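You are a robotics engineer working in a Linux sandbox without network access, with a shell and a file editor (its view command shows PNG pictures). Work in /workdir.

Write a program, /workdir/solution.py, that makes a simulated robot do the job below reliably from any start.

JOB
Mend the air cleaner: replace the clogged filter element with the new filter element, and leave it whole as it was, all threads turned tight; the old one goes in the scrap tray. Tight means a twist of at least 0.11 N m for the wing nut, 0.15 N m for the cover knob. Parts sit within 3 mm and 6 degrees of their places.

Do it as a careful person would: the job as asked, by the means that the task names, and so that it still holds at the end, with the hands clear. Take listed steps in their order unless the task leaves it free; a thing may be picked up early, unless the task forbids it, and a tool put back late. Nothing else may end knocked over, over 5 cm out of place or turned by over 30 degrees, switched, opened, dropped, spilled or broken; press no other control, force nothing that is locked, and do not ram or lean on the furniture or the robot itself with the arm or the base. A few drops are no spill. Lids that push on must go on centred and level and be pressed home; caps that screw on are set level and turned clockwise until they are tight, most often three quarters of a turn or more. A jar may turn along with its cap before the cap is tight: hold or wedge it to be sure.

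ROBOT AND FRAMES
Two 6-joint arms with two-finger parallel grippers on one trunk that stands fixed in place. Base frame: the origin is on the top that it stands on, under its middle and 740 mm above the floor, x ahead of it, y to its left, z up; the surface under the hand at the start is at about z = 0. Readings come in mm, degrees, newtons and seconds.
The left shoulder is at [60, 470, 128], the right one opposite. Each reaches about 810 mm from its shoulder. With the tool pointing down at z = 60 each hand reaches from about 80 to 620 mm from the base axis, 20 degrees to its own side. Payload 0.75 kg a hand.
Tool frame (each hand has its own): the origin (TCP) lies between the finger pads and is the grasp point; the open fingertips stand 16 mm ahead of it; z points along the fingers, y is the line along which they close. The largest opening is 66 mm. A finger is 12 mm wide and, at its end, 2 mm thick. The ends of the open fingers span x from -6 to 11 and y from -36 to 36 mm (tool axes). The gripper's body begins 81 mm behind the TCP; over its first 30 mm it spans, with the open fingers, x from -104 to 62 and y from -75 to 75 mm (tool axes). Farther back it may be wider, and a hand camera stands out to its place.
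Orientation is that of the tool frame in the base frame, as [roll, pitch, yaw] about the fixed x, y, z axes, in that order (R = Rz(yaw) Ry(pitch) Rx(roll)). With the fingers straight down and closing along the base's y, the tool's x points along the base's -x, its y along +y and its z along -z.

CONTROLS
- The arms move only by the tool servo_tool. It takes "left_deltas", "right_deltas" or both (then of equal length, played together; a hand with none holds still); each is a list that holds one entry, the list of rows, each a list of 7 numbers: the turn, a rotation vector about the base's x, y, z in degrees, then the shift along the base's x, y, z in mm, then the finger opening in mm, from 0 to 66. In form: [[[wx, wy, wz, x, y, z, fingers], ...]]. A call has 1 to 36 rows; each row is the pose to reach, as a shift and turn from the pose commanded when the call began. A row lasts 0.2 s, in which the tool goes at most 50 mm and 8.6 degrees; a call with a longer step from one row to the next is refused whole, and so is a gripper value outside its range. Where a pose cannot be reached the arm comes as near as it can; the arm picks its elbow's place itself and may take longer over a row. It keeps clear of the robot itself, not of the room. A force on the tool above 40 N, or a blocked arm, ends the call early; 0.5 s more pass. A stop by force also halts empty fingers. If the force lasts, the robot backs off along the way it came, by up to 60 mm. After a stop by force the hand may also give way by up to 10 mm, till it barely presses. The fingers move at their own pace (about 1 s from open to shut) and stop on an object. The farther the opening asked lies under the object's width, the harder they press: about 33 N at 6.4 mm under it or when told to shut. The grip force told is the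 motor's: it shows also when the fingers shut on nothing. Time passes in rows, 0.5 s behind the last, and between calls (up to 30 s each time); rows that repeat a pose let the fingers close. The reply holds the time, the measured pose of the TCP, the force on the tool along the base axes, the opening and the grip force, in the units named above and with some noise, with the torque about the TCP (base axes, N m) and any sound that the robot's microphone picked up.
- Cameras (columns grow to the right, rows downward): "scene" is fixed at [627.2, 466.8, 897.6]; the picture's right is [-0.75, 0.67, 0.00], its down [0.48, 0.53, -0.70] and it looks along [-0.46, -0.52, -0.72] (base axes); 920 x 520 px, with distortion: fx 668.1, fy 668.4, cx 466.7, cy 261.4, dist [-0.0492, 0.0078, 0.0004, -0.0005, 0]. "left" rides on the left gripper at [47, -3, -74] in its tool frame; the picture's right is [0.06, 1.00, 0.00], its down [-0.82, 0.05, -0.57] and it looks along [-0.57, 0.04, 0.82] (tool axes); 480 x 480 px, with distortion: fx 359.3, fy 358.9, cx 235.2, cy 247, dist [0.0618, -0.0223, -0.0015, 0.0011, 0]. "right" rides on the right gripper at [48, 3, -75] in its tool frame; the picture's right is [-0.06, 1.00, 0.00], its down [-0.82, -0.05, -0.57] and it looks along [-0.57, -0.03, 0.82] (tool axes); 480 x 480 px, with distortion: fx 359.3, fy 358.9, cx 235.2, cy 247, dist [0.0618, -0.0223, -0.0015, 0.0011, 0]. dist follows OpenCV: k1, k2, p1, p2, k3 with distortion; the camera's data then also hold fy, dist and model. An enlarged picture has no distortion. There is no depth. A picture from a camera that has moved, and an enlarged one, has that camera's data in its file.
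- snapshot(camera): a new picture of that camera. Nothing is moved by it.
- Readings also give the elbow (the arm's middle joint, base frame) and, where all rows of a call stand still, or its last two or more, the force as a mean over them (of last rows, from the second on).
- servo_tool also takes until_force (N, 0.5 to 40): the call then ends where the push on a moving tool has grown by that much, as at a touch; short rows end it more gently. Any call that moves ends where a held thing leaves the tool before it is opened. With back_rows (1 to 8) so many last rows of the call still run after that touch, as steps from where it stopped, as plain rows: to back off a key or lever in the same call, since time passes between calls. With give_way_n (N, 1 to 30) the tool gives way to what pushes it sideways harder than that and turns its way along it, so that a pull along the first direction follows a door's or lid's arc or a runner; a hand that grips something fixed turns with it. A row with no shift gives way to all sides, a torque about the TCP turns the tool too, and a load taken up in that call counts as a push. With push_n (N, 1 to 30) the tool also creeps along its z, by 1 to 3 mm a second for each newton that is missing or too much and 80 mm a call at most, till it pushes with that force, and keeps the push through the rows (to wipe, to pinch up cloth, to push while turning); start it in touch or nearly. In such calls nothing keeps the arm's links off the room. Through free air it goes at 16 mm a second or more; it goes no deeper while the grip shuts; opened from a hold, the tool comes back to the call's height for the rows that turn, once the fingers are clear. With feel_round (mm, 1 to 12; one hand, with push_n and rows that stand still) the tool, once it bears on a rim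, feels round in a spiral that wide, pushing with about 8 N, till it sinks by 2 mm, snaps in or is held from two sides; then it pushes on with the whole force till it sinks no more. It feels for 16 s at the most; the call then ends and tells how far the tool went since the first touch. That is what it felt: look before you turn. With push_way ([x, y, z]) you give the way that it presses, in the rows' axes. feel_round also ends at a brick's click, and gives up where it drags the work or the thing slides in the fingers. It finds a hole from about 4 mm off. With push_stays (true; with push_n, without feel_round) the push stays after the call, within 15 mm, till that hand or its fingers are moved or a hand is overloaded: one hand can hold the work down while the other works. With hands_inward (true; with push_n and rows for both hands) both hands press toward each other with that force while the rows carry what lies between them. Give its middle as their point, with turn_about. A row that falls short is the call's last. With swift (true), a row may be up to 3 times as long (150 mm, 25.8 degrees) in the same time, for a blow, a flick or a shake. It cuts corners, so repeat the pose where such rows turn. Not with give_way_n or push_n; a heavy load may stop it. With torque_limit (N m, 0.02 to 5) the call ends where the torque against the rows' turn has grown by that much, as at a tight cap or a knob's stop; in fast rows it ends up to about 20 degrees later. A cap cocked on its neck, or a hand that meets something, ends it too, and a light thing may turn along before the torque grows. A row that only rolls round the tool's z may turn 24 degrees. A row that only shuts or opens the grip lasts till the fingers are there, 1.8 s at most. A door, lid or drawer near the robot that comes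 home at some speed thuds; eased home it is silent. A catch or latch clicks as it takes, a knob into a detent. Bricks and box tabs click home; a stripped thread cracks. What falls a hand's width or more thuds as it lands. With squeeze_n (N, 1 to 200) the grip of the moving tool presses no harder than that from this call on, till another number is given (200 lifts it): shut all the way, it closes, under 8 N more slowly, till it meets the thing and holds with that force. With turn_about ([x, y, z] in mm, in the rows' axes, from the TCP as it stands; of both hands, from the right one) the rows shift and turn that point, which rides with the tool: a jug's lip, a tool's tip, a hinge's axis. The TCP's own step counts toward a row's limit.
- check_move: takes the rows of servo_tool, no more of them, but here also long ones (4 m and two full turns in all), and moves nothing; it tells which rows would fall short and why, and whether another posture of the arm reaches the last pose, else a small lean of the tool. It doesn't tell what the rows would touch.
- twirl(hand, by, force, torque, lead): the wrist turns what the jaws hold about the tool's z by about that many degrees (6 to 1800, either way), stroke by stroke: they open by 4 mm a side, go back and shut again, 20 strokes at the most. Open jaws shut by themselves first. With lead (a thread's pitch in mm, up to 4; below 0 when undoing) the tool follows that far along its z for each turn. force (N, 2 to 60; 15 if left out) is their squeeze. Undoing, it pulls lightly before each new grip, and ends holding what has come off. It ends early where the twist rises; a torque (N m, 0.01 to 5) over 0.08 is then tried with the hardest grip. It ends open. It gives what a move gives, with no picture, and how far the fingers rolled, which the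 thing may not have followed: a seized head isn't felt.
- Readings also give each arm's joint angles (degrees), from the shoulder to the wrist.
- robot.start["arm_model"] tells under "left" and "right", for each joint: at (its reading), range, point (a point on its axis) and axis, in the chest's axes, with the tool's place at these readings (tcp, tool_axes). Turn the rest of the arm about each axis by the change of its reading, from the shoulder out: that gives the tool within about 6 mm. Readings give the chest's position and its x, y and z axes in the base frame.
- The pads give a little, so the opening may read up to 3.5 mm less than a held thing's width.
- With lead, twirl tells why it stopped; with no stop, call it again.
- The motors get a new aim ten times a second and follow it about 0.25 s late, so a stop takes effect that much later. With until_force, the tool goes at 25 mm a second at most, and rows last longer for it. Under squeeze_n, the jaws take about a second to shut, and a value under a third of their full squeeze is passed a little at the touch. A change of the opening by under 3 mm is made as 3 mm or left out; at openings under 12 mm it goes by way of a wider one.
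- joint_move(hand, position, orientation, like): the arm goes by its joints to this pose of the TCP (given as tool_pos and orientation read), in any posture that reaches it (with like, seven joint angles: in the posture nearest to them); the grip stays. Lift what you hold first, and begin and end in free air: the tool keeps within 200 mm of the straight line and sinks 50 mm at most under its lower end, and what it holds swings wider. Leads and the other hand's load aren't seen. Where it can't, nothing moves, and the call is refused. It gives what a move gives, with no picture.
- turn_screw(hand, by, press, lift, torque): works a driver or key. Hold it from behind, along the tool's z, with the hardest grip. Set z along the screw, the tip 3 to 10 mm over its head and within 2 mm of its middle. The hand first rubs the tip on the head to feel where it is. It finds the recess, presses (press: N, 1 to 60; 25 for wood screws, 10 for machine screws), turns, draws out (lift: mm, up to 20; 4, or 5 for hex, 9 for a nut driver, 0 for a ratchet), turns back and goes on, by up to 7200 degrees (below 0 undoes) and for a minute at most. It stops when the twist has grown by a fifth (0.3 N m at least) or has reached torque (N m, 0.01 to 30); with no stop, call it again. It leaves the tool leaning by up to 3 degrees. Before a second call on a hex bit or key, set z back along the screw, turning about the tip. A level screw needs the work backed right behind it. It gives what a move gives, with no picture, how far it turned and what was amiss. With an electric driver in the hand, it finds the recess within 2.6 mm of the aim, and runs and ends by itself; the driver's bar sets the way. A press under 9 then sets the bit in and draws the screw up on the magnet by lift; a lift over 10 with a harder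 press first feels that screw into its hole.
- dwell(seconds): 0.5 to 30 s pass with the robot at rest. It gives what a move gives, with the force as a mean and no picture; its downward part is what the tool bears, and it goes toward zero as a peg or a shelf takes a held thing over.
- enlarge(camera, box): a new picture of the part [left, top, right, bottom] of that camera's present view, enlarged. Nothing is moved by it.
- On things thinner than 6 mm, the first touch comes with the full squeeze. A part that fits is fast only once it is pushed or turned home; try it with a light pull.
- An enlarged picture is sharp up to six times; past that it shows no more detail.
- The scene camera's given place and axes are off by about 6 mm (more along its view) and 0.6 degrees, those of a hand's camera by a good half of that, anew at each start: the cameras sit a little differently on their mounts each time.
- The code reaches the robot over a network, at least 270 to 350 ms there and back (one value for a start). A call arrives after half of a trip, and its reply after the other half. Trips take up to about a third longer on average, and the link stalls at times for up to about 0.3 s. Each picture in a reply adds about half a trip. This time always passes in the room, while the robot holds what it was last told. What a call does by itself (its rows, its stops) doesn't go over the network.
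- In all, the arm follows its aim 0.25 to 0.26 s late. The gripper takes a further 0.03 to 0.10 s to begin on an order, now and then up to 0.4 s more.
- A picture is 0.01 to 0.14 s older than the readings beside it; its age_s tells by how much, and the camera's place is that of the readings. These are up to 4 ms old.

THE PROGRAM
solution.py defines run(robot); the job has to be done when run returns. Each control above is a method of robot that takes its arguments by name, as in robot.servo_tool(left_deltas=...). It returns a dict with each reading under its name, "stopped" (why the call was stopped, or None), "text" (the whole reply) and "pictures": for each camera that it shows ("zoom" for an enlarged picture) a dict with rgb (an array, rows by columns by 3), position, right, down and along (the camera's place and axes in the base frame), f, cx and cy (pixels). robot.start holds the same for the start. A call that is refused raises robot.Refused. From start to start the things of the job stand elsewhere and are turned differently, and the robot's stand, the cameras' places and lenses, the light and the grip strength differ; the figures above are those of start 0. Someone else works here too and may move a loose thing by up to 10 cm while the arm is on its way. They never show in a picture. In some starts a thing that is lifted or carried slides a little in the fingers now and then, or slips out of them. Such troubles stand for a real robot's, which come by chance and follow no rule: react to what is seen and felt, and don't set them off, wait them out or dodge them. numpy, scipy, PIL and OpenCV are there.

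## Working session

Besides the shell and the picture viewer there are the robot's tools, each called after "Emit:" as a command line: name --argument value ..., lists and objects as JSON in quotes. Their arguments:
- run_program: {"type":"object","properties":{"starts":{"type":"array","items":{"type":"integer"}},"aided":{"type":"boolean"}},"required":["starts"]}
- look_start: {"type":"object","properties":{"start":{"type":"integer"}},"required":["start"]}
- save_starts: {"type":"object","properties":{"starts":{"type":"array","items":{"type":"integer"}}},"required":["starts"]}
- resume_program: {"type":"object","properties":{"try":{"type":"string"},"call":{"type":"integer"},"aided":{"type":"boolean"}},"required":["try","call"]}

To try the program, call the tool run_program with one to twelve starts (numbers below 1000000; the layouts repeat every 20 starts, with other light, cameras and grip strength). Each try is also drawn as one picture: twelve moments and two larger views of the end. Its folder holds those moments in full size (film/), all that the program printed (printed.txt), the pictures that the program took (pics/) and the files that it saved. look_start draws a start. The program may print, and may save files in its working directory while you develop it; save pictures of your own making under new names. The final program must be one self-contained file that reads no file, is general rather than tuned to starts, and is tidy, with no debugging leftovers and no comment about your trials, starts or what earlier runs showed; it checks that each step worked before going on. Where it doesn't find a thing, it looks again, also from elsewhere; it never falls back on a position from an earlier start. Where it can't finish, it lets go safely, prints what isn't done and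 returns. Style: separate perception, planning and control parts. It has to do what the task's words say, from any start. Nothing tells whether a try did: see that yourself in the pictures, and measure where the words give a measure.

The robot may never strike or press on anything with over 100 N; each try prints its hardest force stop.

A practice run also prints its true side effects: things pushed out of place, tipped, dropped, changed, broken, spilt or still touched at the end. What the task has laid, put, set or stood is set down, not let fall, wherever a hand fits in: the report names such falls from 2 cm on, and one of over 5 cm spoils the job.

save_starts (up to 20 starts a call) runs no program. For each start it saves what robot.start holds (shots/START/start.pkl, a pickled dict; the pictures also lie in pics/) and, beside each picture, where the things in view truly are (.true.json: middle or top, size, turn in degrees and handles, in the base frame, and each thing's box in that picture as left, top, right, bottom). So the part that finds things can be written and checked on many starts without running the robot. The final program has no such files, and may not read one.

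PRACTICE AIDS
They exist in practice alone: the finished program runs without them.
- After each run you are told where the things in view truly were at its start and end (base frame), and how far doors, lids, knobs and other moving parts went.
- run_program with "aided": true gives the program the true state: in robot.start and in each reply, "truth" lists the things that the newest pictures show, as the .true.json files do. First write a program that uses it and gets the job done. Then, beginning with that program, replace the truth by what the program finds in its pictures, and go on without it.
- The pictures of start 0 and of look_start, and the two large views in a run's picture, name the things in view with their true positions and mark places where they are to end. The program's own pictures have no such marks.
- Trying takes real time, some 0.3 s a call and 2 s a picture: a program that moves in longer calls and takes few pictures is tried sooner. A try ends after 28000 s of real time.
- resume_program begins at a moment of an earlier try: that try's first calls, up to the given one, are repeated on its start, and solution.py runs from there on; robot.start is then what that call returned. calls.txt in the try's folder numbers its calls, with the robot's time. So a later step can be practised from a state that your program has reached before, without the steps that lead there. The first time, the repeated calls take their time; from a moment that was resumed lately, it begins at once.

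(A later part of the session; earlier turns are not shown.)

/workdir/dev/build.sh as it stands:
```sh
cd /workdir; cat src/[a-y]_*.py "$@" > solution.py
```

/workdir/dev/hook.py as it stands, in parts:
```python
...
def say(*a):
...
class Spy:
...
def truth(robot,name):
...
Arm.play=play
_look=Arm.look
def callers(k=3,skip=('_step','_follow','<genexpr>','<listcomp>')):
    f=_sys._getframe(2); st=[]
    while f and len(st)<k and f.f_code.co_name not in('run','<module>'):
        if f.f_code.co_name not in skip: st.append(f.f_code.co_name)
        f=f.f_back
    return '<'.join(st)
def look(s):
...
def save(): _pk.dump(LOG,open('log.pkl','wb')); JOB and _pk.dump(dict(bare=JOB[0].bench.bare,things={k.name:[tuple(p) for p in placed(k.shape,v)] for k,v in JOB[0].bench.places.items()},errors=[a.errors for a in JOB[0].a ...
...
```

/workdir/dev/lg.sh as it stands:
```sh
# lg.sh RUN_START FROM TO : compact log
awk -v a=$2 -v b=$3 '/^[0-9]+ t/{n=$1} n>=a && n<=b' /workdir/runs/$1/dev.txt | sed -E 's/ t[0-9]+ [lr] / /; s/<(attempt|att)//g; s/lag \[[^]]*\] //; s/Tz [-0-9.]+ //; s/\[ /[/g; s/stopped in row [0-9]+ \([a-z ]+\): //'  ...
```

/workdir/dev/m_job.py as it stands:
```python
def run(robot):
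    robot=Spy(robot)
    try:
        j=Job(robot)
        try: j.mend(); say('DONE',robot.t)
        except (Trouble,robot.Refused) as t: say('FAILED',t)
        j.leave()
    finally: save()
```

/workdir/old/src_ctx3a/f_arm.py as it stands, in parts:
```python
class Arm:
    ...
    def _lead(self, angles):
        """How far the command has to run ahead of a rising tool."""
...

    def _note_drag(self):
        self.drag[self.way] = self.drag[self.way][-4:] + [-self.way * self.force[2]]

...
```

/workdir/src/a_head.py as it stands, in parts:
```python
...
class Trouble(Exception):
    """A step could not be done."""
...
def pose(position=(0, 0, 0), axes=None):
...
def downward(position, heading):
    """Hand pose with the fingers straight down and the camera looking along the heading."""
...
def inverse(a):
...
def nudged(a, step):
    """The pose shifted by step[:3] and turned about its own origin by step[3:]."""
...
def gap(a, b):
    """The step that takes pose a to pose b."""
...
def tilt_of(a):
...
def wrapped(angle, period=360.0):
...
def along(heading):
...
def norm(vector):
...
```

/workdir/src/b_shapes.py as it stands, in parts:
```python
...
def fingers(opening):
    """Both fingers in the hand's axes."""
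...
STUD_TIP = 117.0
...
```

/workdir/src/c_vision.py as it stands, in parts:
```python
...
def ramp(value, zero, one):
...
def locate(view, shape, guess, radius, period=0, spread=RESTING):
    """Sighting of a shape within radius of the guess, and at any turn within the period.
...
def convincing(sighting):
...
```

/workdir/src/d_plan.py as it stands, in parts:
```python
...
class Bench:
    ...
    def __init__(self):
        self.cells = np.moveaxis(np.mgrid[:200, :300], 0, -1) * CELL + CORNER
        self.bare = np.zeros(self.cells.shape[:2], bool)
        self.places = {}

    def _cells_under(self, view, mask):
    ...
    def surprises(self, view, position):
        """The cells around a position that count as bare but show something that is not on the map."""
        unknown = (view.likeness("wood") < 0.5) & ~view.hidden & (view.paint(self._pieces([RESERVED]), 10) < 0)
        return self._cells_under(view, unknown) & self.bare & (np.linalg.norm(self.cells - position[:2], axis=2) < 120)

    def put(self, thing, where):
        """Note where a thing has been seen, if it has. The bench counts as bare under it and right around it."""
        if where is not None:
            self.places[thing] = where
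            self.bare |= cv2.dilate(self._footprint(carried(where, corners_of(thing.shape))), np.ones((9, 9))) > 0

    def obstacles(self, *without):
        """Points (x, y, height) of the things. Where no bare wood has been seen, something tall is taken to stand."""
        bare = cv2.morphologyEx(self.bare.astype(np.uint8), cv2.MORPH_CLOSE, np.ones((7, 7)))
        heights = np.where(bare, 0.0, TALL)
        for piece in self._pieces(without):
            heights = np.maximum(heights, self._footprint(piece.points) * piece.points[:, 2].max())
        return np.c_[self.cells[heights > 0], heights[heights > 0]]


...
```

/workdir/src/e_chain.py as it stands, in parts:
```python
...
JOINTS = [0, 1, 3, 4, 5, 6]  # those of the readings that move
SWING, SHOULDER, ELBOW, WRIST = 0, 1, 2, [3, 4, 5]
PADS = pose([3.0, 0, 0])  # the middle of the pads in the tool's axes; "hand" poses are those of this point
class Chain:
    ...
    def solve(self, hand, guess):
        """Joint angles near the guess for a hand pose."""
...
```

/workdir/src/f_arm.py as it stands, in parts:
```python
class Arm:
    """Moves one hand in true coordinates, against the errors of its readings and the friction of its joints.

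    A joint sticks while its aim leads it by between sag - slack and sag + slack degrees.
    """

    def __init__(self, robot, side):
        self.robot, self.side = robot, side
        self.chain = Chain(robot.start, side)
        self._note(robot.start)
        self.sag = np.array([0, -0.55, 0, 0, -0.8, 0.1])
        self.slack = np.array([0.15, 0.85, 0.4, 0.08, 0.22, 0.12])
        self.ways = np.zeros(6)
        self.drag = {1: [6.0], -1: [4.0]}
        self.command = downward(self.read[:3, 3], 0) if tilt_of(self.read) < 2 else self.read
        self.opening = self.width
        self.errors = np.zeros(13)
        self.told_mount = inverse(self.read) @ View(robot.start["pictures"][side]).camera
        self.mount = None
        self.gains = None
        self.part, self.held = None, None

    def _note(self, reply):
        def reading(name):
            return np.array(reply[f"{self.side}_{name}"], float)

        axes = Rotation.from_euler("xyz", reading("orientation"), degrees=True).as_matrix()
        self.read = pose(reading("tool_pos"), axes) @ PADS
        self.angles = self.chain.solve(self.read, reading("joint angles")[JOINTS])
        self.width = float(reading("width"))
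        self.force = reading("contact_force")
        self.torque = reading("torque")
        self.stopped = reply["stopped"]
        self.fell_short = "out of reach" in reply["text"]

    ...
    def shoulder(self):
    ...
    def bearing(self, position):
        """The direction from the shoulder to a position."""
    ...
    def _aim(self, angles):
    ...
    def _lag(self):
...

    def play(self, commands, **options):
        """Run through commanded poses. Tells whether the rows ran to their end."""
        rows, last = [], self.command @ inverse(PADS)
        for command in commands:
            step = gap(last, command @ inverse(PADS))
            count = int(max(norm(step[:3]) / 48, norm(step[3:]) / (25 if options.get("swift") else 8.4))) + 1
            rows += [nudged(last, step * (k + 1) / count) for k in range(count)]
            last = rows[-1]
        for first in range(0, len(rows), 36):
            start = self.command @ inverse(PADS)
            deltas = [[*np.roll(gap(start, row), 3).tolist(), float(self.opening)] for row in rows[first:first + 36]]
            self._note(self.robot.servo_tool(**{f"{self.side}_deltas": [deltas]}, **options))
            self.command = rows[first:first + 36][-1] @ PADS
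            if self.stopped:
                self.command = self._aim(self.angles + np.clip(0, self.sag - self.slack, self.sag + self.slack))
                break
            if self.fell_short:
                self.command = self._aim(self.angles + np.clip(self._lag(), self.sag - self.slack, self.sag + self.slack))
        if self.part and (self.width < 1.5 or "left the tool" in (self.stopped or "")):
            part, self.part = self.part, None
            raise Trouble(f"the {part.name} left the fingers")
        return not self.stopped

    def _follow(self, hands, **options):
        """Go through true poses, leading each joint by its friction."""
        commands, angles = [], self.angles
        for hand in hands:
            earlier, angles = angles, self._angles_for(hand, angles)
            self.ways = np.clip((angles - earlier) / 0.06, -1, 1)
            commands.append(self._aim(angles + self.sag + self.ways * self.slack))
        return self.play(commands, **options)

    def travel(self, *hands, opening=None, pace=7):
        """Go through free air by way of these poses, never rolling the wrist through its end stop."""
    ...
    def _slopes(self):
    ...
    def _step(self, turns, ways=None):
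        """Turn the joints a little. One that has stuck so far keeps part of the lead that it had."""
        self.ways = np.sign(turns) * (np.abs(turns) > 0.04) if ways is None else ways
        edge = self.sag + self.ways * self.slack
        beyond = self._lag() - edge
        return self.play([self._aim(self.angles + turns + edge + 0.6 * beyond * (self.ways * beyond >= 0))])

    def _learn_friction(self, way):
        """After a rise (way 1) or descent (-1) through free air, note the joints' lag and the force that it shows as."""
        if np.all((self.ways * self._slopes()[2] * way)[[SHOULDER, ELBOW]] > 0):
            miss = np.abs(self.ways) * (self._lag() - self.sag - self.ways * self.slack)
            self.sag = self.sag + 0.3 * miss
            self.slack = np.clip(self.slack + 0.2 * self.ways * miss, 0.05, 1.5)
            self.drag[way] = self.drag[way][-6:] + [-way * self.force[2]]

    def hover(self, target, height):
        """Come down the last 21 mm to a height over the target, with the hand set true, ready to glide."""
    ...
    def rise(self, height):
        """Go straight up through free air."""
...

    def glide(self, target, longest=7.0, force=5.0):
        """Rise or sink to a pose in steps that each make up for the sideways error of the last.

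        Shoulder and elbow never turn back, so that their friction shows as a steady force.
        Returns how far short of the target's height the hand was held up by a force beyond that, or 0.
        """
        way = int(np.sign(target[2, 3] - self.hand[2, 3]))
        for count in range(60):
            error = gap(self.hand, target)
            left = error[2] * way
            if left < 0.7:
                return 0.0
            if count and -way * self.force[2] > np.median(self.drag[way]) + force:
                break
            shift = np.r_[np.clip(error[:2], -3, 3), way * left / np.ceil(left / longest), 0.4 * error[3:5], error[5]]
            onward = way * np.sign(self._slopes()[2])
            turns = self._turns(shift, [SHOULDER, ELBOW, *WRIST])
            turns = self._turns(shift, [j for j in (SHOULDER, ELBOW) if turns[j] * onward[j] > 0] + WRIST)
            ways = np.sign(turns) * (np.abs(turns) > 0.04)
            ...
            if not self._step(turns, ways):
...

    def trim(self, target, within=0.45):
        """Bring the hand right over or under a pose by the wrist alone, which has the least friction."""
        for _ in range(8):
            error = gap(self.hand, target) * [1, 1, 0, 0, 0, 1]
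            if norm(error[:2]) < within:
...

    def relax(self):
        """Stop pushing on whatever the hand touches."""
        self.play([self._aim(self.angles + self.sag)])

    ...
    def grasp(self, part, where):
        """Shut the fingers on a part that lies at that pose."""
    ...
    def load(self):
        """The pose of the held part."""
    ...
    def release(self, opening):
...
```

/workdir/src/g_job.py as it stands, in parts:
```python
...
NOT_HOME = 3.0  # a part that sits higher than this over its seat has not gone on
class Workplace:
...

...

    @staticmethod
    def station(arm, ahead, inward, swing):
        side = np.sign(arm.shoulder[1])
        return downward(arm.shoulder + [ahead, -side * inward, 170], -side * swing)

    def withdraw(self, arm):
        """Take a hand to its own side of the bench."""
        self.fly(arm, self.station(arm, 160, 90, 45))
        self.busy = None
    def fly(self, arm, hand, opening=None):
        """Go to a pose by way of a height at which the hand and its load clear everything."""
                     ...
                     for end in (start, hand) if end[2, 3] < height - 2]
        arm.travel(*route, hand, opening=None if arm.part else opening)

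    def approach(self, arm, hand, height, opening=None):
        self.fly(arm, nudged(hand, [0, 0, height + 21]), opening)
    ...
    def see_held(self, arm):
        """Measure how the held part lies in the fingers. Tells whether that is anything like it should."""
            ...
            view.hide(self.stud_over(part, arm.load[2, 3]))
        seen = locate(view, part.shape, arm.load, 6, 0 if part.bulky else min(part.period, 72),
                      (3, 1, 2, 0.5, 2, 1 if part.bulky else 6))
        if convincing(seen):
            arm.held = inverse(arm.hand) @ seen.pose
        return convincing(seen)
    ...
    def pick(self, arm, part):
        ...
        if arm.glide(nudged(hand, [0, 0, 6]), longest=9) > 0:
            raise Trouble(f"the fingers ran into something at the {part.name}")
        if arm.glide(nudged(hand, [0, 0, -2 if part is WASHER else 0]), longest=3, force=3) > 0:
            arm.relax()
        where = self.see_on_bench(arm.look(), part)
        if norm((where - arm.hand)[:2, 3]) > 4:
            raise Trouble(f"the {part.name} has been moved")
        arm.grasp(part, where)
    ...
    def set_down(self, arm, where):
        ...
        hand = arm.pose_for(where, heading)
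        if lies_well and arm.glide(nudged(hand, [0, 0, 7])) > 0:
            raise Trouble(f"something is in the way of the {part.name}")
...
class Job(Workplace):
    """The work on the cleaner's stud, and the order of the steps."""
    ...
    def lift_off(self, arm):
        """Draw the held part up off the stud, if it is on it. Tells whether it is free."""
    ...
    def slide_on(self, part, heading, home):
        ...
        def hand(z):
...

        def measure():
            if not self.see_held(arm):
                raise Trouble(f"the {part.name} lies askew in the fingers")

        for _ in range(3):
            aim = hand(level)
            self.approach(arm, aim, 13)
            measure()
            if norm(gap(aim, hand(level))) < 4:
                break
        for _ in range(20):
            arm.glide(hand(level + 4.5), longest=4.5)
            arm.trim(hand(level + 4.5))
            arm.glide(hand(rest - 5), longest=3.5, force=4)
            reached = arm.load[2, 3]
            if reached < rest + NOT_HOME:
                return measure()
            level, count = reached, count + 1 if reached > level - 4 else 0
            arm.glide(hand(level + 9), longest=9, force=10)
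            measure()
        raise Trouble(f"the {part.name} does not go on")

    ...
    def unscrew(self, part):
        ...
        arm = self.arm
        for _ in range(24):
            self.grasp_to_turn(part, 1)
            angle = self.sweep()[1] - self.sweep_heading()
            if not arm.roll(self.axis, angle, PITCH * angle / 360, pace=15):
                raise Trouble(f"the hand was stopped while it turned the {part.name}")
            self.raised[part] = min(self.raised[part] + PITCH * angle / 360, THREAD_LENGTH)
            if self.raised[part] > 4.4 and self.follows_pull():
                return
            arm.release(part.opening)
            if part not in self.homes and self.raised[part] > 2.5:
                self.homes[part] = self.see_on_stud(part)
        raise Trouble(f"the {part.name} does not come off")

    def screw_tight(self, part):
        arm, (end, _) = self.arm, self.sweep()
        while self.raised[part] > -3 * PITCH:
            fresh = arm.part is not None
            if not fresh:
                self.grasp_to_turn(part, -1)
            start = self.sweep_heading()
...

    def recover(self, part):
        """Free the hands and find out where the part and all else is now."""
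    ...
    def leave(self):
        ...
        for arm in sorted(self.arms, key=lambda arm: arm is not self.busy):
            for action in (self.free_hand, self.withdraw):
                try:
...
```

```bash
cd /workdir; cp -r src old/src_030; python3 - <<'EOF'
import re
p='src/f_arm.py'; s=open(p).read()
def rep(a,b):
    global s
    assert s.count(a)==1,(s.count(a),a)
    s=s.replace(a,b)
rep('''    """Moves one hand in true coordinates, against the errors of its readings and the friction of its joints.

    A joint sticks while its aim leads it by between sag - slack and sag + slack degrees.
    """
''','''    """Moves one hand in true coordinates, against the errors of its readings and the friction of its joints."""
''')
rep('''        self.sag = np.array([0, -0.55, 0, 0, -0.8, 0.1])
        self.slack = np.array([0.15, 0.85, 0.4, 0.08, 0.22, 0.12])
''','')
rep('''        self.command = downward(self.read[:3, 3], 0) if tilt_of(self.read) < 2 else self.read
''','''        self.command, self.adrift = self.read, True  # adrift: the robot's commanded pose is only roughly known
''')
rep('''        self.angles = self.chain.solve(self.read, reading("joint angles")[JOINTS])
''','''        self.posture = reading("joint angles")
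        self.angles = self.chain.solve(self.read, self.posture[JOINTS])
''')
rep('''    def play(self, commands, **options):''','''    def _lead(self, angles, ways):
        """How far the aim of each joint has to lead it to turn it one way (1), the other (-1) or not at all (0)."""
        lever = norm((self._aim(angles)[:3, 3] - self.chain.points[1])[:2])
        sag = np.array([0.03, -lever / 445, -0.35, 0, -0.14, 0.03])
        friction = np.array([0.15, lever / 520, 0.38, 0.12, 0.15, 0.15])
        return sag + ways * friction

    def play(self, commands, **options):''')
rep('''            if self.stopped:
                self.command = self._aim(self.angles + np.clip(0, self.sag - self.slack, self.sag + self.slack))
                break
            if self.fell_short:
                self.command = self._aim(self.angles + np.clip(self._lag(), self.sag - self.slack, self.sag + self.slack))
''','''            if self.stopped or self.fell_short:
                lag = np.clip(0 if self.stopped else self._lag(), self._lead(self.angles, -1), self._lead(self.angles, 1))
                self.command, self.adrift = self._aim(self.angles + lag), True
            if self.stopped:
                break
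''')
rep('''    def _follow(self, hands, **options):''','''    def anchor(self):
        """In free air, tell the robot the commanded pose outright if the two have come apart."""
        if self.adrift:
            tool = self.command @ inverse(PADS)
            angles = Rotation.from_matrix(tool[:3, :3]).as_euler("xyz", degrees=True)
            try:
                self._note(self.robot.joint_move(hand=self.side, position=tool[:3, 3].tolist(),
                                                 orientation=angles.tolist(), like=self.posture.tolist()))
            except self.robot.Refused:
                return
            self.adrift = bool(self.stopped)

    def _follow(self, hands, **options):''')
rep('''self._aim(angles + self.sag + self.ways * self.slack))''','''self._aim(angles + self._lead(angles, self.ways)))''')
rep('''        edge = self.sag + self.ways * self.slack
''','''        edge = self._lead(self.angles, self.ways)
''')
rep('''    def _learn_friction(self, way):
        """After a rise (way 1) or descent (-1) through free air, note the joints' lag and the force that it shows as."""
        if np.all((self.ways * self._slopes()[2] * way)[[SHOULDER, ELBOW]] > 0):
            miss = np.abs(self.ways) * (self._lag() - self.sag - self.ways * self.slack)
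            self.sag = self.sag + 0.3 * miss
            self.slack = np.clip(self.slack + 0.2 * self.ways * miss, 0.05, 1.5)
''','''    def _note_drag(self, way):
        """After a rise (way 1) or descent (-1) through free air, note the force that the joints' friction shows as."""
        if np.all((self.ways * self._slopes()[2] * way)[[SHOULDER, ELBOW]] > 0):
''')
s=s.replace('_learn_friction','_note_drag')
rep('''    def glide(self, target''','''    def _steering(self, target):
        """The step to a pose. A hand that has come to lean is held by something and is not steered sideways."""
        error = gap(self.hand, target)
        error[:2] *= ramp(norm(error[3:5]), 3.5, 2.5)
        return error

    def glide(self, target''')
rep('''        way = int(np.sign(target[2, 3] - self.hand[2, 3]))
        for count in range(60):
            error = gap(self.hand, target)
            left = error[2] * way
            if left < 0.7:
                return 0.0
            if count and -way * self.force[2] > np.median(self.drag[way]) + force:
                break
''','''        way, earlier = int(np.sign(target[2, 3] - self.hand[2, 3])), []
        for _ in range(60):
            error = self._steering(target)
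            left = error[2] * way
            if left < 0.7:
                return 0.0
            pushed = earlier and -way * self.force[2] > np.median(self.drag[way]) + force
            if pushed or (len(earlier) > 3 and earlier[-4] - left < 0.5):
                break
            earlier.append(left)
''')
rep('''        for _ in range(8):
            error = gap(self.hand, target) * [1, 1, 0, 0, 0, 1]''','''        for _ in range(6):
            error = self._steering(target) * [1, 1, 0, 0, 0, 1]''')
rep('''self._aim(self.angles + self.sag)])''','''self._aim(self.angles + self._lead(self.angles, 0))])''')
open(p,'w').write(s)

p='src/d_plan.py'; s=open(p).read()
rep('''        self.places = {}
''','''        self.covered = np.zeros_like(self.bare)
        self.places = {}
''')
rep('''            self.bare |= cv2.dilate(''','''            self.covered |= cv2.dilate(''')
rep('''cv2.morphologyEx(self.bare.astype(np.uint8), cv2.MORPH_CLOSE''','''cv2.morphologyEx((self.bare | self.covered).astype(np.uint8), cv2.MORPH_CLOSE''')
rep('''that count as bare but show''','''that were bare but now show''')
open(p,'w').write(s)

p='src/g_job.py'; s=open(p).read()
rep('''        arm.travel(*route, hand, opening=None if arm.part else opening)
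''','''        arm.travel(*route, hand, opening=None if arm.part else opening)
        arm.anchor()
''')
rep('''        seen = locate(view, part.shape, arm.load, 6, 0 if part.bulky else min(part.period, 72),
                      (3, 1, 2, 0.5, 2, 1 if part.bulky else 6))
        if convincing(seen):
''','''        for rocking in (3, 0.3):  # a slight lean shows too poorly to be believed
            seen = locate(view, part.shape, arm.load, 6, 0 if part.bulky else min(part.period, 72),
                          (3, 1, 2, 0.3, rocking, 1 if part.bulky else 6))
            if norm(gap(arm.load, seen.pose)[3:5]) > 4:
                break
        if convincing(seen):
''')
rep('''        if lies_well and arm.glide(nudged(hand, [0, 0, 7])) > 0:''','''        if lies_well and arm.glide(nudged(hand, [0, 0, 7])) > 7:''')
rep('''        def measure():
            if not self.see_held(arm):
                raise Trouble(f"the {part.name} lies askew in the fingers")

        for _ in range(3):
            aim = hand(level)
            self.approach(arm, aim, 13)
            measure()
            if norm(gap(aim, hand(level))) < 4:
                break
        for _ in range(20):
            arm.glide(hand(level + 4.5), longest=4.5)
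            arm.trim(hand(level + 4.5))
            arm.glide(hand(rest - 5), longest=3.5, force=4)
            reached = arm.load[2, 3]
            if reached < rest + NOT_HOME:
                return measure()
            level, count = reached, count + 1 if reached > level - 4 else 0
            arm.glide(hand(level + 9), longest=9, force=10)
            measure()
''','''        for _ in range(24):
            error = gap(arm.hand, hand(level))
            if norm(error[:2]) > 4 or norm(error[3:]) > 2.2:
                level = STUD_TIP - part.bore
                self.lift_off(arm)
                self.approach(arm, hand(level), 13)
            else:
                arm.glide(hand(level + 4.5), longest=4.5)
                arm.trim(hand(level + 4.5))
                arm.glide(hand(rest - 5), longest=3.5, force=4)
                reached = arm.load[2, 3]
                if reached > rest + NOT_HOME:
                    level, count = reached, (count + 1) % 9 if reached > level - 4 else 0
                    arm.glide(hand(level + 9), longest=9, force=10)
            if not self.see_held(arm):
                raise Trouble(f"the {part.name} lies askew in the fingers")
            if arm.load[2, 3] < rest + NOT_HOME:
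                return
''')
rep('''            raise Trouble(f"the fingers ran into something at the {part.name}")
        arm.grasp(part, where)

    def follows_pull''','''            raise Trouble(f"the fingers ran into something at the {part.name}")
        if arm.hand[2, 3] < hand[2, 3] - 2.5:
            arm.glide(hand, longest=4)
        arm.grasp(part, where)

    def follows_pull''')
rep('''    def recover(self, part):''','''    @staticmethod
    def let_go(arm):
        """Lower what a hand still holds till it rests on something, and open the fingers."""
        if arm.part:
            arm.glide(nudged(arm.hand, [0, 0, -arm.hand[2, 3]]), longest=5)
            arm.release(66)

    def recover(self, part):''')
rep('''(self.free_hand, self.withdraw)''','''(self.free_hand, self.let_go, self.withdraw)''')
open(p,'w').write(s)
EOF
sed -n '/def slide_on/,/does not go on/p' src/g_job.py
```

```text
    def slide_on(self, part, heading, home):
        """Lower the held part over the stud, feeling round in a spiral wherever it catches."""
        arm, level, count = self.arm, STUD_TIP - part.bore, 0
        self.raised[part] = THREAD_LENGTH if part in TIGHT else 0.0
        rest = self.height_of(part)

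        def hand(z):
            offset = 0.8 * np.sqrt(count) * along(137.5 * count)
            return arm.pose_for(upright(np.r_[home[:2, 3], z] + offset, yaw_of(home)), heading)

        for _ in range(24):
            error = gap(arm.hand, hand(level))
            if norm(error[:2]) > 4 or norm(error[3:]) > 2.2:
                level = STUD_TIP - part.bore
                self.lift_off(arm)
                self.approach(arm, hand(level), 13)
            else:
                arm.glide(hand(level + 4.5), longest=4.5)
                arm.trim(hand(level + 4.5))
                arm.glide(hand(rest - 5), longest=3.5, force=4)
                reached = arm.load[2, 3]
                if reached > rest + NOT_HOME:
                    level, count = reached, (count + 1) % 9 if reached > level - 4 else 0
                    arm.glide(hand(level + 9), longest=9, force=10)
            if not self.see_held(arm):
                raise Trouble(f"the {part.name} lies askew in the fingers")
            if arm.load[2, 3] < rest + NOT_HOME:
                return
        raise Trouble(f"the {part.name} does not go on")
```

```bash
cd /workdir; python3 - <<'EOF'
p='src/g_job.py'; s=open(p).read()
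def rep(a,b):
    global s
    assert s.count(a)==1,(s.count(a),a)
    s=s.replace(a,b)
rep('''            error = gap(arm.hand, hand(level))
''','''            error, reached = gap(arm.hand, hand(level)), np.inf
''')
rep('''            if arm.load[2, 3] < rest + NOT_HOME:
                return
''','''            if max(reached, arm.load[2, 3] - NOT_HOME) <= rest + NOT_HOME:
                return
''')
open(p,'w').write(s)
p='dev/hook.py'; s=open(p).read()
rep("_look=Arm.look\n","""_look=Arm.look
_anchor=Arm.anchor
def anchor(s):
    a=s.adrift; b=s.hand; _anchor(s)
    if a: say(s.robot.n,'t%.0f'%s.robot.t,s.side[0],'ANCHOR moved',np.round(gap(b,s.hand),1),'adrift',s.adrift,'lag',s._lag())
Arm.anchor=anchor
""")
open(p,'w').write(s)
EOF
cat > dev/x10.py <<'EOF'
def run(robot):
    robot=Spy(robot); rng=np.random.default_rng(1); out=[]
    try:
        j=Job(robot); c=np.array(truth(robot,'cleaner cover')['centre'])*[1,1,0]; yaw=truth(robot,'cleaner cover')['yaw']
        arm=j.arms[1 if yaw>0 else 0]; side=np.sign(arm.shoulder[1]); r=norm((c-arm.shoulder)[:2])
        p=arm.shoulder*[1,1,0]+r*along(-side*25); h=arm.bearing(p)+wrapped(yaw-arm.bearing(c),180)
        for k in range(8):
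            j.fly(arm,downward(p+[*rng.uniform(-120,20,1),*rng.uniform(-60,60,1),170],h),opening=30)
            T=downward(p+[0,0,132],h)
            arm.travel(nudged(T,[0,0,34])); arm.hover(T,13); e0=gap(arm.hand,T)
            T=nudged(T,[*rng.normal(0,.8,2),0])
            arm.glide(nudged(T,[0,0,4]),longest=4); e1=gap(arm.hand,T); n=robot.n
            arm.trim(T); e2=gap(arm.hand,T); n=robot.n-n; z=arm.hand[2,3]
            arm.glide(nudged(T,[0,0,0]),longest=4); e3=gap(arm.hand,T)
            left=arm.glide(nudged(T,[0,0,-50]),longest=3.5,force=4)
            say('RES',k,'hover',np.round(e0,1),'glide',np.round(e1[:3],1),'trim',n,np.round(e2[:2],1),'gate',np.round(e3,1),'left %.1f'%left,'end',np.round(gap(arm.hand,T),1))
            left=arm.glide(nudged(T,[0,0,-20]),longest=8,force=10)
            arm.rise(40)
        say('RES r',r,arm.drag)
    finally: save()
EOF
sh dev/build.sh dev/hook.py dev/x10.py; python3 -c "import solution"
```

```text
(no output)
```

Emit:
run_program --starts '[0,13,6]' --aided true

```text
start 0: the program ran to its end; ended at 229 s after 210 calls; force stops 0; side effects: none; picture: runs/032_start0/film.png
truly, at the start (base frame, mm): new filter element middle [122.0, -273.0, 23.0], turned 36.0 degrees; air cleaner cover middle [170.0, -70.0, 68.0], turned 90.0 degrees; cover knob middle [170.0, -70.0, 121.0], turned 90.0 degrees; scrap top [50.0, 200.0, 4.0], turned 90.0 degrees
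truly, at the end (base frame, mm): new filter element middle [122.0, -273.0, 23.0], turned 36.0 degrees; air cleaner cover middle [170.0, -70.0, 68.0], turned 90.0 degrees; cover knob middle [170.0, -70.0, 121.0], turned 90.0 degrees; scrap top [50.0, 200.0, 4.0], turned 90.0 degrees

start 13: the program ran to its end; ended at 219 s after 193 calls; force stops 0; side effects: none; picture: runs/032_start13/film.png
truly, at the start (base frame, mm): new filter element middle [251.0, 271.0, 23.0], turned -35.0 degrees; air cleaner cover middle [130.0, -30.0, 68.0], turned -90.0 degrees; cover knob middle [130.0, -30.0, 121.0], turned -90.0 degrees; scrap top [250.0, -300.0, 4.0], turned -90.0 degrees; leaflet middle [461.0, -89.0, 133.0], turned -79.0 degrees; scrap tray middle [250.0, -300.0, 15.0], turned -90.0 degrees
truly, at the end (base frame, mm): new filter element middle [251.0, 271.0, 23.0], turned -35.0 degrees; air cleaner cover middle [130.0, -30.0, 68.0], turned -90.0 degrees; cover knob middle [130.0, -30.0, 121.0], turned -90.0 degrees; scrap top [250.0, -300.0, 4.0], turned -90.0 degrees; leaflet middle [461.0, -89.0, 133.0], turned -79.0 degrees; scrap tray middle [250.0, -300.0, 15.0], turned -90.0 degrees

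start 6: the program ran to its end; ended at 251 s after 222 calls; force stops 0; side effects: none; picture: runs/032_start6/film.png
truly, at the start (base frame, mm): new filter element middle [338.0, 220.0, 23.0], turned 36.0 degrees; air cleaner cover middle [230.0, 70.0, 68.0], turned -90.0 degrees; cover knob middle [230.0, 70.0, 121.0], turned -90.0 degrees; scrap top [350.0, -200.0, 4.0], turned -90.0 degrees; scrap tray middle [350.0, -200.0, 15.0], turned -90.0 degrees; leaflet middle [522.0, 189.0, 133.0], turned -90.0 degrees
truly, at the end (base frame, mm): new filter element middle [338.0, 220.0, 23.0], turned 36.0 degrees; air cleaner cover middle [230.0, 70.0, 68.0], turned -90.0 degrees; cover knob middle [230.0, 70.0, 121.0], turned -90.0 degrees; scrap top [350.0, -200.0, 4.0], turned -90.0 degrees; leaflet middle [534.0, 187.0, 133.0], turned -92.0 degrees; scrap tray middle [350.0, -200.0, 15.0], turned -90.0 degrees
```

```bash
cd /workdir; for s in 0 13 6; do grep -E "RES|ANCHOR" runs/032_start$s/dev.txt | sed -E 's/\[ /[/g' | cut -c1-210; done
```

```text
2 t3 r ANCHOR moved [1.7 0.5 -2.9 -0.3 0.2 0.6] adrift False lag [0.12 -0.01 -1.03 -0.18 0.17 0.23]
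RES 0 hover [0.7 0.4 -11.2 0.2 0.1 0.1] glide [0.4 -0. -2.3] trim 0 [0.4 -0. ] gate [0.1 0.1 2.3 0.6 -0. 0.2] left 0.0 end [0.5 0.8 51.2 0.7 0.1 0.1]
RES 1 hover [0.5 -0.2 -11.6 0. -0.5 -0.4] glide [0. 0.3 -3. ] trim 0 [0. 0.3] gate [0.2 0.2 1.4 0. -0.6 -0.1] left 0.0 end [0.5 0.1 51.2 0. -0.6 0. ]
RES 2 hover [1.4 -0.8 -12.6 -0.1 0. -0.3] glide [0.8 0.4 -3.2] trim 1 [0.3 0.2] gate [0.2 -0.1 1.3 0.2 -0.1 0. ] left 0.0 end [0.5 0.5 50.2 0.4 -0. 0. ]
RES 3 hover [0.1 -0.2 -11.9 -0.1 0. 0. ] glide [-0. 0.1 -2.2] trim 0 [-0. 0.1] gate [0.4 0.3 1.3 -0.2 -0.1 0. ] left 0.0 end [1.3 0.3 49.5 -0.1 -0.2 0. ]
RES 4 hover [0.5 0.1 -9.9 -0.2 -0.1 -0.3] glide [0.1 -0.2 -3.6] trim 0 [0.1 -0.2] gate [0. -0.3 0.7 -0.2 -0.2 -0.1] left 0.0 end [0. 0.6 49.6 0. -0.5 0.3]
RES 5 hover [0.5 0.4 -11.7 0.3 0.1 0. ] glide [0.2 0.1 -2.9] trim 0 [0.2 0.1] gate [0.3 0. 0.2 0.2 0.1 0. ] left 0.0 end [-0. -0.1 49.4 0.2 -0.1 -0.1]
RES 6 hover [0.1 -0.2 -11.1 0.3 -0. -0.1] glide [-0.1 0.7 -2.3] trim 1 [-0. -0.] gate [-0.1 -0. 1.6 0.4 -0. 0.1] left 0.0 end [0.1 -0.1 51.2 0.6 -0. 0. ]
RES 7 hover [-0.4 -0.2 -12.5 -0.1 -0.1 0. ] glide [0.6 0.6 -1.6] trim 6 [0.1 -0.4] gate [-0.3 0. 1.7 -0.4 -0.8 0. ] left 0.0 end [0.4 0. 49.9 -0.3 -1. 0.1]
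RES r 414.94279712078503 {1: [np.float64(5.3), np.float64(6.7), np.float64(5.2), np.float64(5.6), np.float64(6.6), np.float64(5.9), np.float64(5.5)], -1: [np.float64(3.1), np.float64(3.9), np.float64(4.0), np.f
2 t4 l ANCHOR moved [0.3 0.6 -7.5 1. 0.1 -0.1] adrift False lag [0.15 -0.22 -0.09 0.02 -0.18 0.18]
RES 0 hover [0.8 0.3 -10.6 0.1 -0.3 0. ] glide [-0.7 0.5 -2.1] trim 1 [0.1 -0.1] gate [0.5 0.3 2.6 -0. -0.6 0. ] left 0.0 end [0.1 -0.4 51.4 -0.4 -0.7 0. ]
RES 1 hover [0.4 -0.2 -10.8 -0.2 -0.2 -0.3] glide [0.6 -0.5 -3.5] trim 4 [-0.4 0.1] gate [-0.3 0. 2.2 -0.3 -0.1 0. ] left 0.0 end [-0.2 -0.3 51.7 -0.6 -0.4 0. ]
RES 2 hover [0.3 -1.3 -13.9 -0.3 0.1 0.1] glide [-0.2 -0. -2.6] trim 0 [-0.2 -0. ] gate [0. -0. 1.5 -0.3 -0.1 0. ] left 0.0 end [0.1 -0.1 50.5 -0.5 -0.4 0. ]
RES 3 hover [1. -0.4 -12.1 -0.1 -0. -0.1] glide [0.6 -0.3 -1.9] trim 2 [0.3 0. ] gate [-0.1 -0.2 1.5 -0.4 -0.1 -0.2] left 0.0 end [-0.4 0.4 51.2 -0.5 -0.5 0. ]
RES 4 hover [-0.6 -0.3 -12. -0.1 -0.1 0. ] glide [-0.4 0. -2.2] trim 0 [-0.4 0. ] gate [-0.2 0.5 1.8 -0. -0.8 0. ] left 0.0 end [0.2 0. 49.4 -0.5 -1.5 0. ]
RES 5 hover [-0.8 -1.5 -10.2 -0.1 -0.2 -0.2] glide [-0.4 0.2 -4.4] trim 0 [-0.4 0.2] gate [0.2 0.3 0.2 -0.3 -0.6 0. ] left 0.0 end [-0.2 -0.3 51.8 -1.2 -2. -0.1]
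RES 6 hover [0.3 -0.1 -13.6 -0.1 0.1 -0.2] glide [0.2 0. -4.3] trim 0 [0.2 0. ] gate [0.3 -0.6 -0.1 -0.3 -0.1 -0.2] left 0.0 end [0.2 -0.6 52.4 -0.8 -1.2 -0.2]
RES 7 hover [-0.3 -0.8 -11.9 -0.1 -0.2 0. ] glide [-0.5 -0.1 -3.2] trim 2 [0.2 -0.1] gate [0.1 0.8 -0.1 -0.5 -0.8 0. ] left 0.0 end [-0.7 0.4 51.7 -0.7 -0.6 0. ]
RES r 504.777188470319 {1: [np.float64(6.0), np.float64(6.1), np.float64(5.7), np.float64(5.9), np.float64(5.3), np.float64(5.9), np.float64(5.3)], -1: [np.float64(3.2), np.float64(2.4), np.float64(4.6), np.flo
2 t3 l ANCHOR moved [-1.5 -0.6 -5.1 0.8 -0.1 -0.1] adrift False lag [0.07 -0.2 -0.06 -0.1 -0.34 0.2 ]
RES 0 hover [1.1 -0.4 -10.9 -0.4 -0.2 -0. ] glide [-0.6 0.1 -3.7] trim 4 [-0.2 0.3] gate [-1.6 0.5 1. -0.6 -0.3 0.1] left 0.0 end [0.1 0.4 49.9 -1.3 0.7 0.3]
RES 1 hover [1.3 -1.2 -11.6 -0.3 -0.1 0.1] glide [0. -0.3 -2.5] trim 0 [0. -0.3] gate [-0.5 0.2 0.9 -0.4 -0.5 -0.2] left 0.0 end [-0.5 0.3 50.6 -0.1 -0.1 0.4]
RES 2 hover [0.8 -1.2 -11.3 0. 0. -0.1] glide [0.3 0. -2. ] trim 0 [0.3 0. ] gate [-1.1 -0.1 1.6 -0.3 0.2 -0. ] left 0.0 end [-0.7 -0.1 49.7 0.1 -0.3 0.1]
RES 3 hover [-0.8 0.1 -8.6 -0.1 -0.2 -0.1] glide [-0.9 0.3 -1.9] trim 2 [0.4 -0.2] gate [-0.2 0.1 1.7 -0.6 -1.4 -0.1] left 0.0 end [-0.6 1. 49.4 -0.6 -1.1 0.3]
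RES 4 hover [1.2 -0.5 -11.1 -0. -0.3 -0. ] glide [0.2 -0.5 -1.6] trim 5 [0.1 0.2] gate [0.1 0.2 0.1 0.1 -0.4 -0.3] left 0.0 end [0.1 -0.2 51.7 -0.2 -0.3 -0. ]
RES 5 hover [0.5 0.8 -12.2 0.1 0.1 0.1] glide [-1.5 -0.3 -4.6] trim 2 [-0.1 -0.2] gate [0.4 -0.8 0.1 -0.7 -0.1 -0.1] left 0.0 end [-0. -0.7 50.8 -1.3 -0.1 -0. ]
RES 6 hover [0.9 -0.6 -9.9 0.1 0.1 0.1] glide [0.7 0.1 -3.3] trim 5 [-0.1 -0.3] gate [-0.7 0.3 1.3 -0.1 0.3 -0.3] left 0.0 end [1. -0.3 52.5 -0.2 -0.1 -0.2]
RES 7 hover [1.2 -0.3 -9.7 -0.1 -0.3 0.1] glide [0.3 -0.7 -1.6] trim 6 [-0.3 0.1] gate [-0.3 0.1 -0.1 -0.2 0.4 -0. ] left 0.0 end [1.1 -0.3 52.5 -1.1 -0. -0.1]
RES r 434.5784645704565 {1: [np.float64(5.3), np.float64(6.3), np.float64(4.8), np.float64(5.2), np.float64(4.4), np.float64(5.3), np.float64(5.0)], -1: [np.float64(4.6), np.float64(3.3), np.float64(2.4), np.fl
```

```bash
cd /workdir; python3 - <<'EOF'
import re,numpy as np
for s in (0,13,6):
    L=[]
    for l in open(f'runs/032_start{s}/dev.txt'):
        m=re.match(r'\d+ t\d+ . (\S+) \[([^\]]*)\] h\S+ tl\S+ lag \[([^\]]*)\]',l)
        if m: L.append((m[1],*map(float,m[2].split()),*map(float,m[3].split())))
    dn=[b[4:] for a,b in zip(L,L[1:]) if b[0].startswith(('glide','hover')) and b[3]<a[3]-1]
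    up=[b[4:] for a,b in zip(L,L[1:]) if b[0].startswith(('glide','rise')) and b[3]>a[3]+1]
    print(s,'down',np.mean(dn,0).round(2),np.std(dn,0).round(2),'up',np.mean(up,0).round(2),np.std(up,0).round(2))
    print([round(b[3]-a[3],1) for a,b in zip(L,L[1:]) if b[0].startswith('glide')][:40])
EOF
```

```text
0 down [-0.27 -0.02 -0.26] [0.21 0.18 0.2 ] up [-1.73 -0.73  0.12] [0.14 0.21 0.21]
[-5.4, -3.5, -4.6, -4.6, -5.5, -4.3, -3.9, -4.1, -4.6, -4.4, -4.4, -3.8, -4.0, -3.1, -2.2, 6.7, 6.1, 6.5, 6.5, 6.5, -5.6, -3.0, -4.4, -5.0, -4.9, -4.4, -4.2, -4.6, -4.3, -4.4, -5.0, -3.7, -4.2, -2.9, -2.2, 8.2, 8.4, 7.6, 7.0, -4.4]
13 down [-0.54  0.04 -0.29] [0.56 0.3  0.24] up [-2.07 -0.73  0.07] [0.25 0.37 0.29]
[-5.2, -3.3, -4.6, -4.7, -5.4, -5.7, -5.0, -6.0, -4.8, -5.4, -5.3, -4.4, -2.1, 7.4, 7.3, 6.0, 5.9, 5.0, -7.3, -5.0, -6.2, -6.0, -5.6, -6.0, -4.8, -6.0, -5.0, -4.8, -5.1, 8.4, 8.9, 8.5, 6.1, -6.1, -5.2, -4.1, -5.2, -4.2, -6.2, -5.8]
6 down [-0.34 -0.02 -0.19] [0.41 0.31 0.23] up [-1.87 -0.65  0.13] [0.16 0.2  0.18]
[-4.3, -2.9, -4.2, -4.6, -5.7, -5.8, -4.9, -4.1, -3.9, -3.2, -3.3, -2.7, -2.5, -2.2, -2.4, -1.4, -1.1, -1.1, 7.8, 8.1, 7.2, 7.3, -6.3, -2.8, -3.4, -5.5, -4.8, -4.6, -4.2, -5.6, -5.4, -5.0, -3.7, -4.8, -3.8, -2.3, 7.0, 7.3, 6.1, 5.1]
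```

```bash
cd /workdir; sed -i 's|sag = np.array(\[0.03, -lever / 445, -0.35, 0, -0.14, 0.03\])|sag = np.array([0.03, -lever / 405, -0.35, 0, -0.1, 0.03])|; s|friction = np.array(\[0.15, lever / 520, 0.38, 0.12, 0.15, 0.15\])|friction = np.array([0.15, lever / 590, 0.36, 0.12, 0.16, 0.15])|' src/f_arm.py; grep -n "lever /" src/f_arm.py
sh dev/build.sh dev/hook.py dev/m_job.py; python3 -c "import solution"
```

```text
97:        sag = np.array([0.03, -lever / 405, -0.35, 0, -0.1, 0.03])
98:        friction = np.array([0.15, lever / 590, 0.36, 0.12, 0.16, 0.15])
```

Emit:
run_program --starts '[0,13,2,14,5,7,8,3]' --aided true

```text
start 0: the program ran to its end; ended at 1601 s after 1143 calls; force stops 0; side effects: none; picture: runs/033_start0/film.png
truly, at the start (base frame, mm): new filter element middle [122.0, -273.0, 23.0], turned 36.0 degrees; air cleaner cover middle [170.0, -70.0, 68.0], turned 90.0 degrees; cover knob middle [170.0, -70.0, 121.0], turned 90.0 degrees; scrap top [50.0, 200.0, 4.0], turned 90.0 degrees
truly, at the end (base frame, mm): air cleaner cover middle [169.0, -70.0, 68.0], turned 90.0 degrees; cover knob middle [170.0, -70.0, 121.0], turned -112.0 degrees; clogged filter element middle [48.0, 199.0, 27.0], turned 90.0 degrees; scrap top [50.0, 200.0, 4.0], turned 90.0 degrees; scrap tray middle [50.0, 200.0, 15.0], turned 90.0 degrees

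start 13: the program ran to its end; ended at 2404 s after 1678 calls; force stops 0; side effects: none; picture: runs/033_start13/film.png
truly, at the start (base frame, mm): new filter element middle [251.0, 271.0, 23.0], turned -35.0 degrees; air cleaner cover middle [130.0, -30.0, 68.0], turned -90.0 degrees; cover knob middle [130.0, -30.0, 121.0], turned -90.0 degrees; scrap top [250.0, -300.0, 4.0], turned -90.0 degrees; leaflet middle [461.0, -89.0, 133.0], turned -79.0 degrees; scrap tray middle [250.0, -300.0, 15.0], turned -90.0 degrees
truly, at the end (base frame, mm): air cleaner cover middle [131.0, -31.0, 68.0], turned -90.0 degrees; cover knob middle [130.0, -30.0, 121.0], turned -92.0 degrees; clogged filter element middle [247.0, -299.0, 27.0], turned -90.0 degrees; scrap top [250.0, -300.0, 4.0], turned -90.0 degrees; scrap tray middle [250.0, -300.0, 15.0], turned -90.0 degrees; leaflet middle [461.0, -89.0, 133.0], turned -79.0 degrees

start 2: the program ran to its end; ended at 2274 s after 1777 calls; force stops 0; side effects: none; picture: runs/033_start2/film.png
truly, at the start (base frame, mm): new filter element middle [55.0, -270.0, 23.0], turned -132.0 degrees; air cleaner cover middle [120.0, -120.0, 68.0], turned 90.0 degrees; cover knob middle [120.0, -120.0, 121.0], turned 90.0 degrees; scrap top [0.0, 150.0, 4.0], turned 90.0 degrees
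truly, at the end (base frame, mm): air cleaner cover middle [120.0, -119.0, 68.0], turned 90.0 degrees; cover knob middle [120.0, -120.0, 121.0], turned -109.0 degrees; clogged filter element middle [0.0, 154.0, 27.0], turned 89.0 degrees; scrap top [0.0, 150.0, 4.0], turned 90.0 degrees; scrap tray middle [0.0, 150.0, 15.0], turned 90.0 degrees

start 14: the program ran to its end; ended at 2024 s after 1368 calls; force stops 0; side effects: none; picture: runs/033_start14/film.png
truly, at the start (base frame, mm): new filter element middle [61.0, -198.0, 23.0], turned 92.0 degrees; air cleaner cover middle [170.0, -120.0, 68.0], turned 90.0 degrees; cover knob middle [170.0, -120.0, 121.0], turned 90.0 degrees; scrap top [50.0, 150.0, 4.0], turned 90.0 degrees
truly, at the end (base frame, mm): air cleaner cover middle [169.0, -119.0, 68.0], turned 90.0 degrees; cover knob middle [170.0, -120.0, 121.0], turned -119.0 degrees; clogged filter element middle [49.0, 149.0, 27.0], turned 90.0 degrees; scrap top [50.0, 150.0, 4.0], turned 90.0 degrees; scrap tray middle [50.0, 150.0, 15.0], turned 90.0 degrees

start 5: the program ran to its end; ended at 1 s after 3 calls; force stops 0; side effects: none; picture: runs/033_start5/film.png
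truly, at the start (base frame, mm): new filter element middle [307.0, -102.0, 23.0], turned -172.0 degrees; air cleaner cover middle [170.0, -20.0, 68.0], turned 90.0 degrees; cover knob middle [170.0, -20.0, 121.0], turned 90.0 degrees; scrap top [50.0, 250.0, 4.0], turned 90.0 degrees; scrap tray middle [50.0, 250.0, 15.0], turned 90.0 degrees
truly, at the end (base frame, mm): new filter element middle [307.0, -102.0, 23.0], turned -172.0 degrees; air cleaner cover middle [170.0, -20.0, 68.0], turned 90.0 degrees; cover knob middle [170.0, -20.0, 121.0], turned 90.0 degrees; scrap top [50.0, 250.0, 4.0], turned 90.0 degrees; scrap tray middle [50.0, 250.0, 15.0], turned 90.0 degrees
While clearing the left hand: 66.1 is not a number from 0 to 66.
While clearing the right hand: 66.1 is not a number from 0 to 66.

start 7: the program ran to its end; ended at 1 s after 3 calls; force stops 0; side effects: none; picture: runs/033_start7/film.png
truly, at the start (base frame, mm): new filter element middle [370.0, 182.0, 23.0], turned -126.0 degrees; air cleaner cover middle [230.0, 70.0, 68.0], turned -90.0 degrees; cover knob middle [230.0, 70.0, 121.0], turned -90.0 degrees; scrap top [350.0, -200.0, 4.0], turned -90.0 degrees; scrap tray middle [350.0, -200.0, 15.0], turned -90.0 degrees; leaflet middle [627.0, 146.0, 133.0], turned -88.0 degrees
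truly, at the end (base frame, mm): new filter element middle [370.0, 182.0, 23.0], turned -126.0 degrees; air cleaner cover middle [230.0, 70.0, 68.0], turned -90.0 degrees; cover knob middle [230.0, 70.0, 121.0], turned -90.0 degrees; scrap top [350.0, -200.0, 4.0], turned -90.0 degrees; scrap tray middle [350.0, -200.0, 15.0], turned -90.0 degrees; leaflet middle [627.0, 146.0, 133.0], turned -88.0 degrees
While clearing the left hand: 66.1 is not a number from 0 to 66.
While clearing the right hand: 66.1 is not a number from 0 to 66.

start 8: the program ran to its end; ended at 1159 s after 803 calls; force stops 0; side effects: none; picture: runs/033_start8/film.png
truly, at the start (base frame, mm): new filter element middle [313.0, 246.0, 23.0], turned 17.0 degrees; air cleaner cover middle [230.0, 70.0, 68.0], turned -90.0 degrees; cover knob middle [230.0, 70.0, 121.0], turned -90.0 degrees; scrap top [350.0, -200.0, 4.0], turned -90.0 degrees; scrap tray middle [350.0, -200.0, 15.0], turned -90.0 degrees; leaflet middle [563.0, 10.0, 133.0], turned -92.0 degrees
truly, at the end (base frame, mm): new filter element middle [234.0, 67.0, 75.0], turned 87.0 degrees; foam sleeve middle [236.0, 64.0, 43.0], turned -93.0 degrees; sealing washer middle [277.0, 324.0, 4.0], turned -88.0 degrees; wide washer middle [207.0, 303.0, 2.0], turned -90.0 degrees; air cleaner cover middle [66.0, 174.0, 42.0], turned -90.0 degrees; wing nut middle [356.0, 133.0, 9.0], turned -97.0 degrees; cover knob middle [207.0, 234.0, 11.0], turned 102.0 degrees; clogged filter element middle [357.0, -8.0, 23.0], turned -90.0 degrees; scrap top [350.0, -200.0, 4.0], turned -90.0 degrees; scrap tray middle [350.0, -200.0, 15.0], turned -90.0 degrees

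start 3: the program ran to its end; ended at 2121 s after 1406 calls; force stops 0; side effects: none; picture: runs/033_start3/film.png
truly, at the start (base frame, mm): new filter element middle [213.0, 212.0, 23.0], turned -123.0 degrees; air cleaner cover middle [180.0, 20.0, 68.0], turned -90.0 degrees; cover knob middle [180.0, 20.0, 121.0], turned -90.0 degrees; scrap top [300.0, -250.0, 4.0], turned -90.0 degrees; scrap tray middle [300.0, -250.0, 15.0], turned -90.0 degrees; leaflet middle [503.0, 149.0, 133.0], turned -108.0 degrees
truly, at the end (base frame, mm): new filter element middle [198.0, 202.0, 23.0], turned -90.0 degrees; foam sleeve middle [185.0, 8.0, 43.0], turned -94.0 degrees; wide washer middle [56.0, 248.0, 2.0], turned -90.0 degrees; air cleaner cover middle [330.0, 308.0, 42.0], turned -91.0 degrees; wing nut middle [127.0, 247.0, 9.0], turned -90.0 degrees; cover knob middle [106.0, 179.0, 11.0], turned 113.0 degrees; clogged filter element middle [285.0, -23.0, 23.0], turned -90.0 degrees; scrap top [300.0, -250.0, 4.0], turned -90.0 degrees; scrap tray middle [300.0, -250.0, 15.0], turned -90.0 degrees; leaflet middle [503.0, 149.0, 133.0], turned -108.0 degrees
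```

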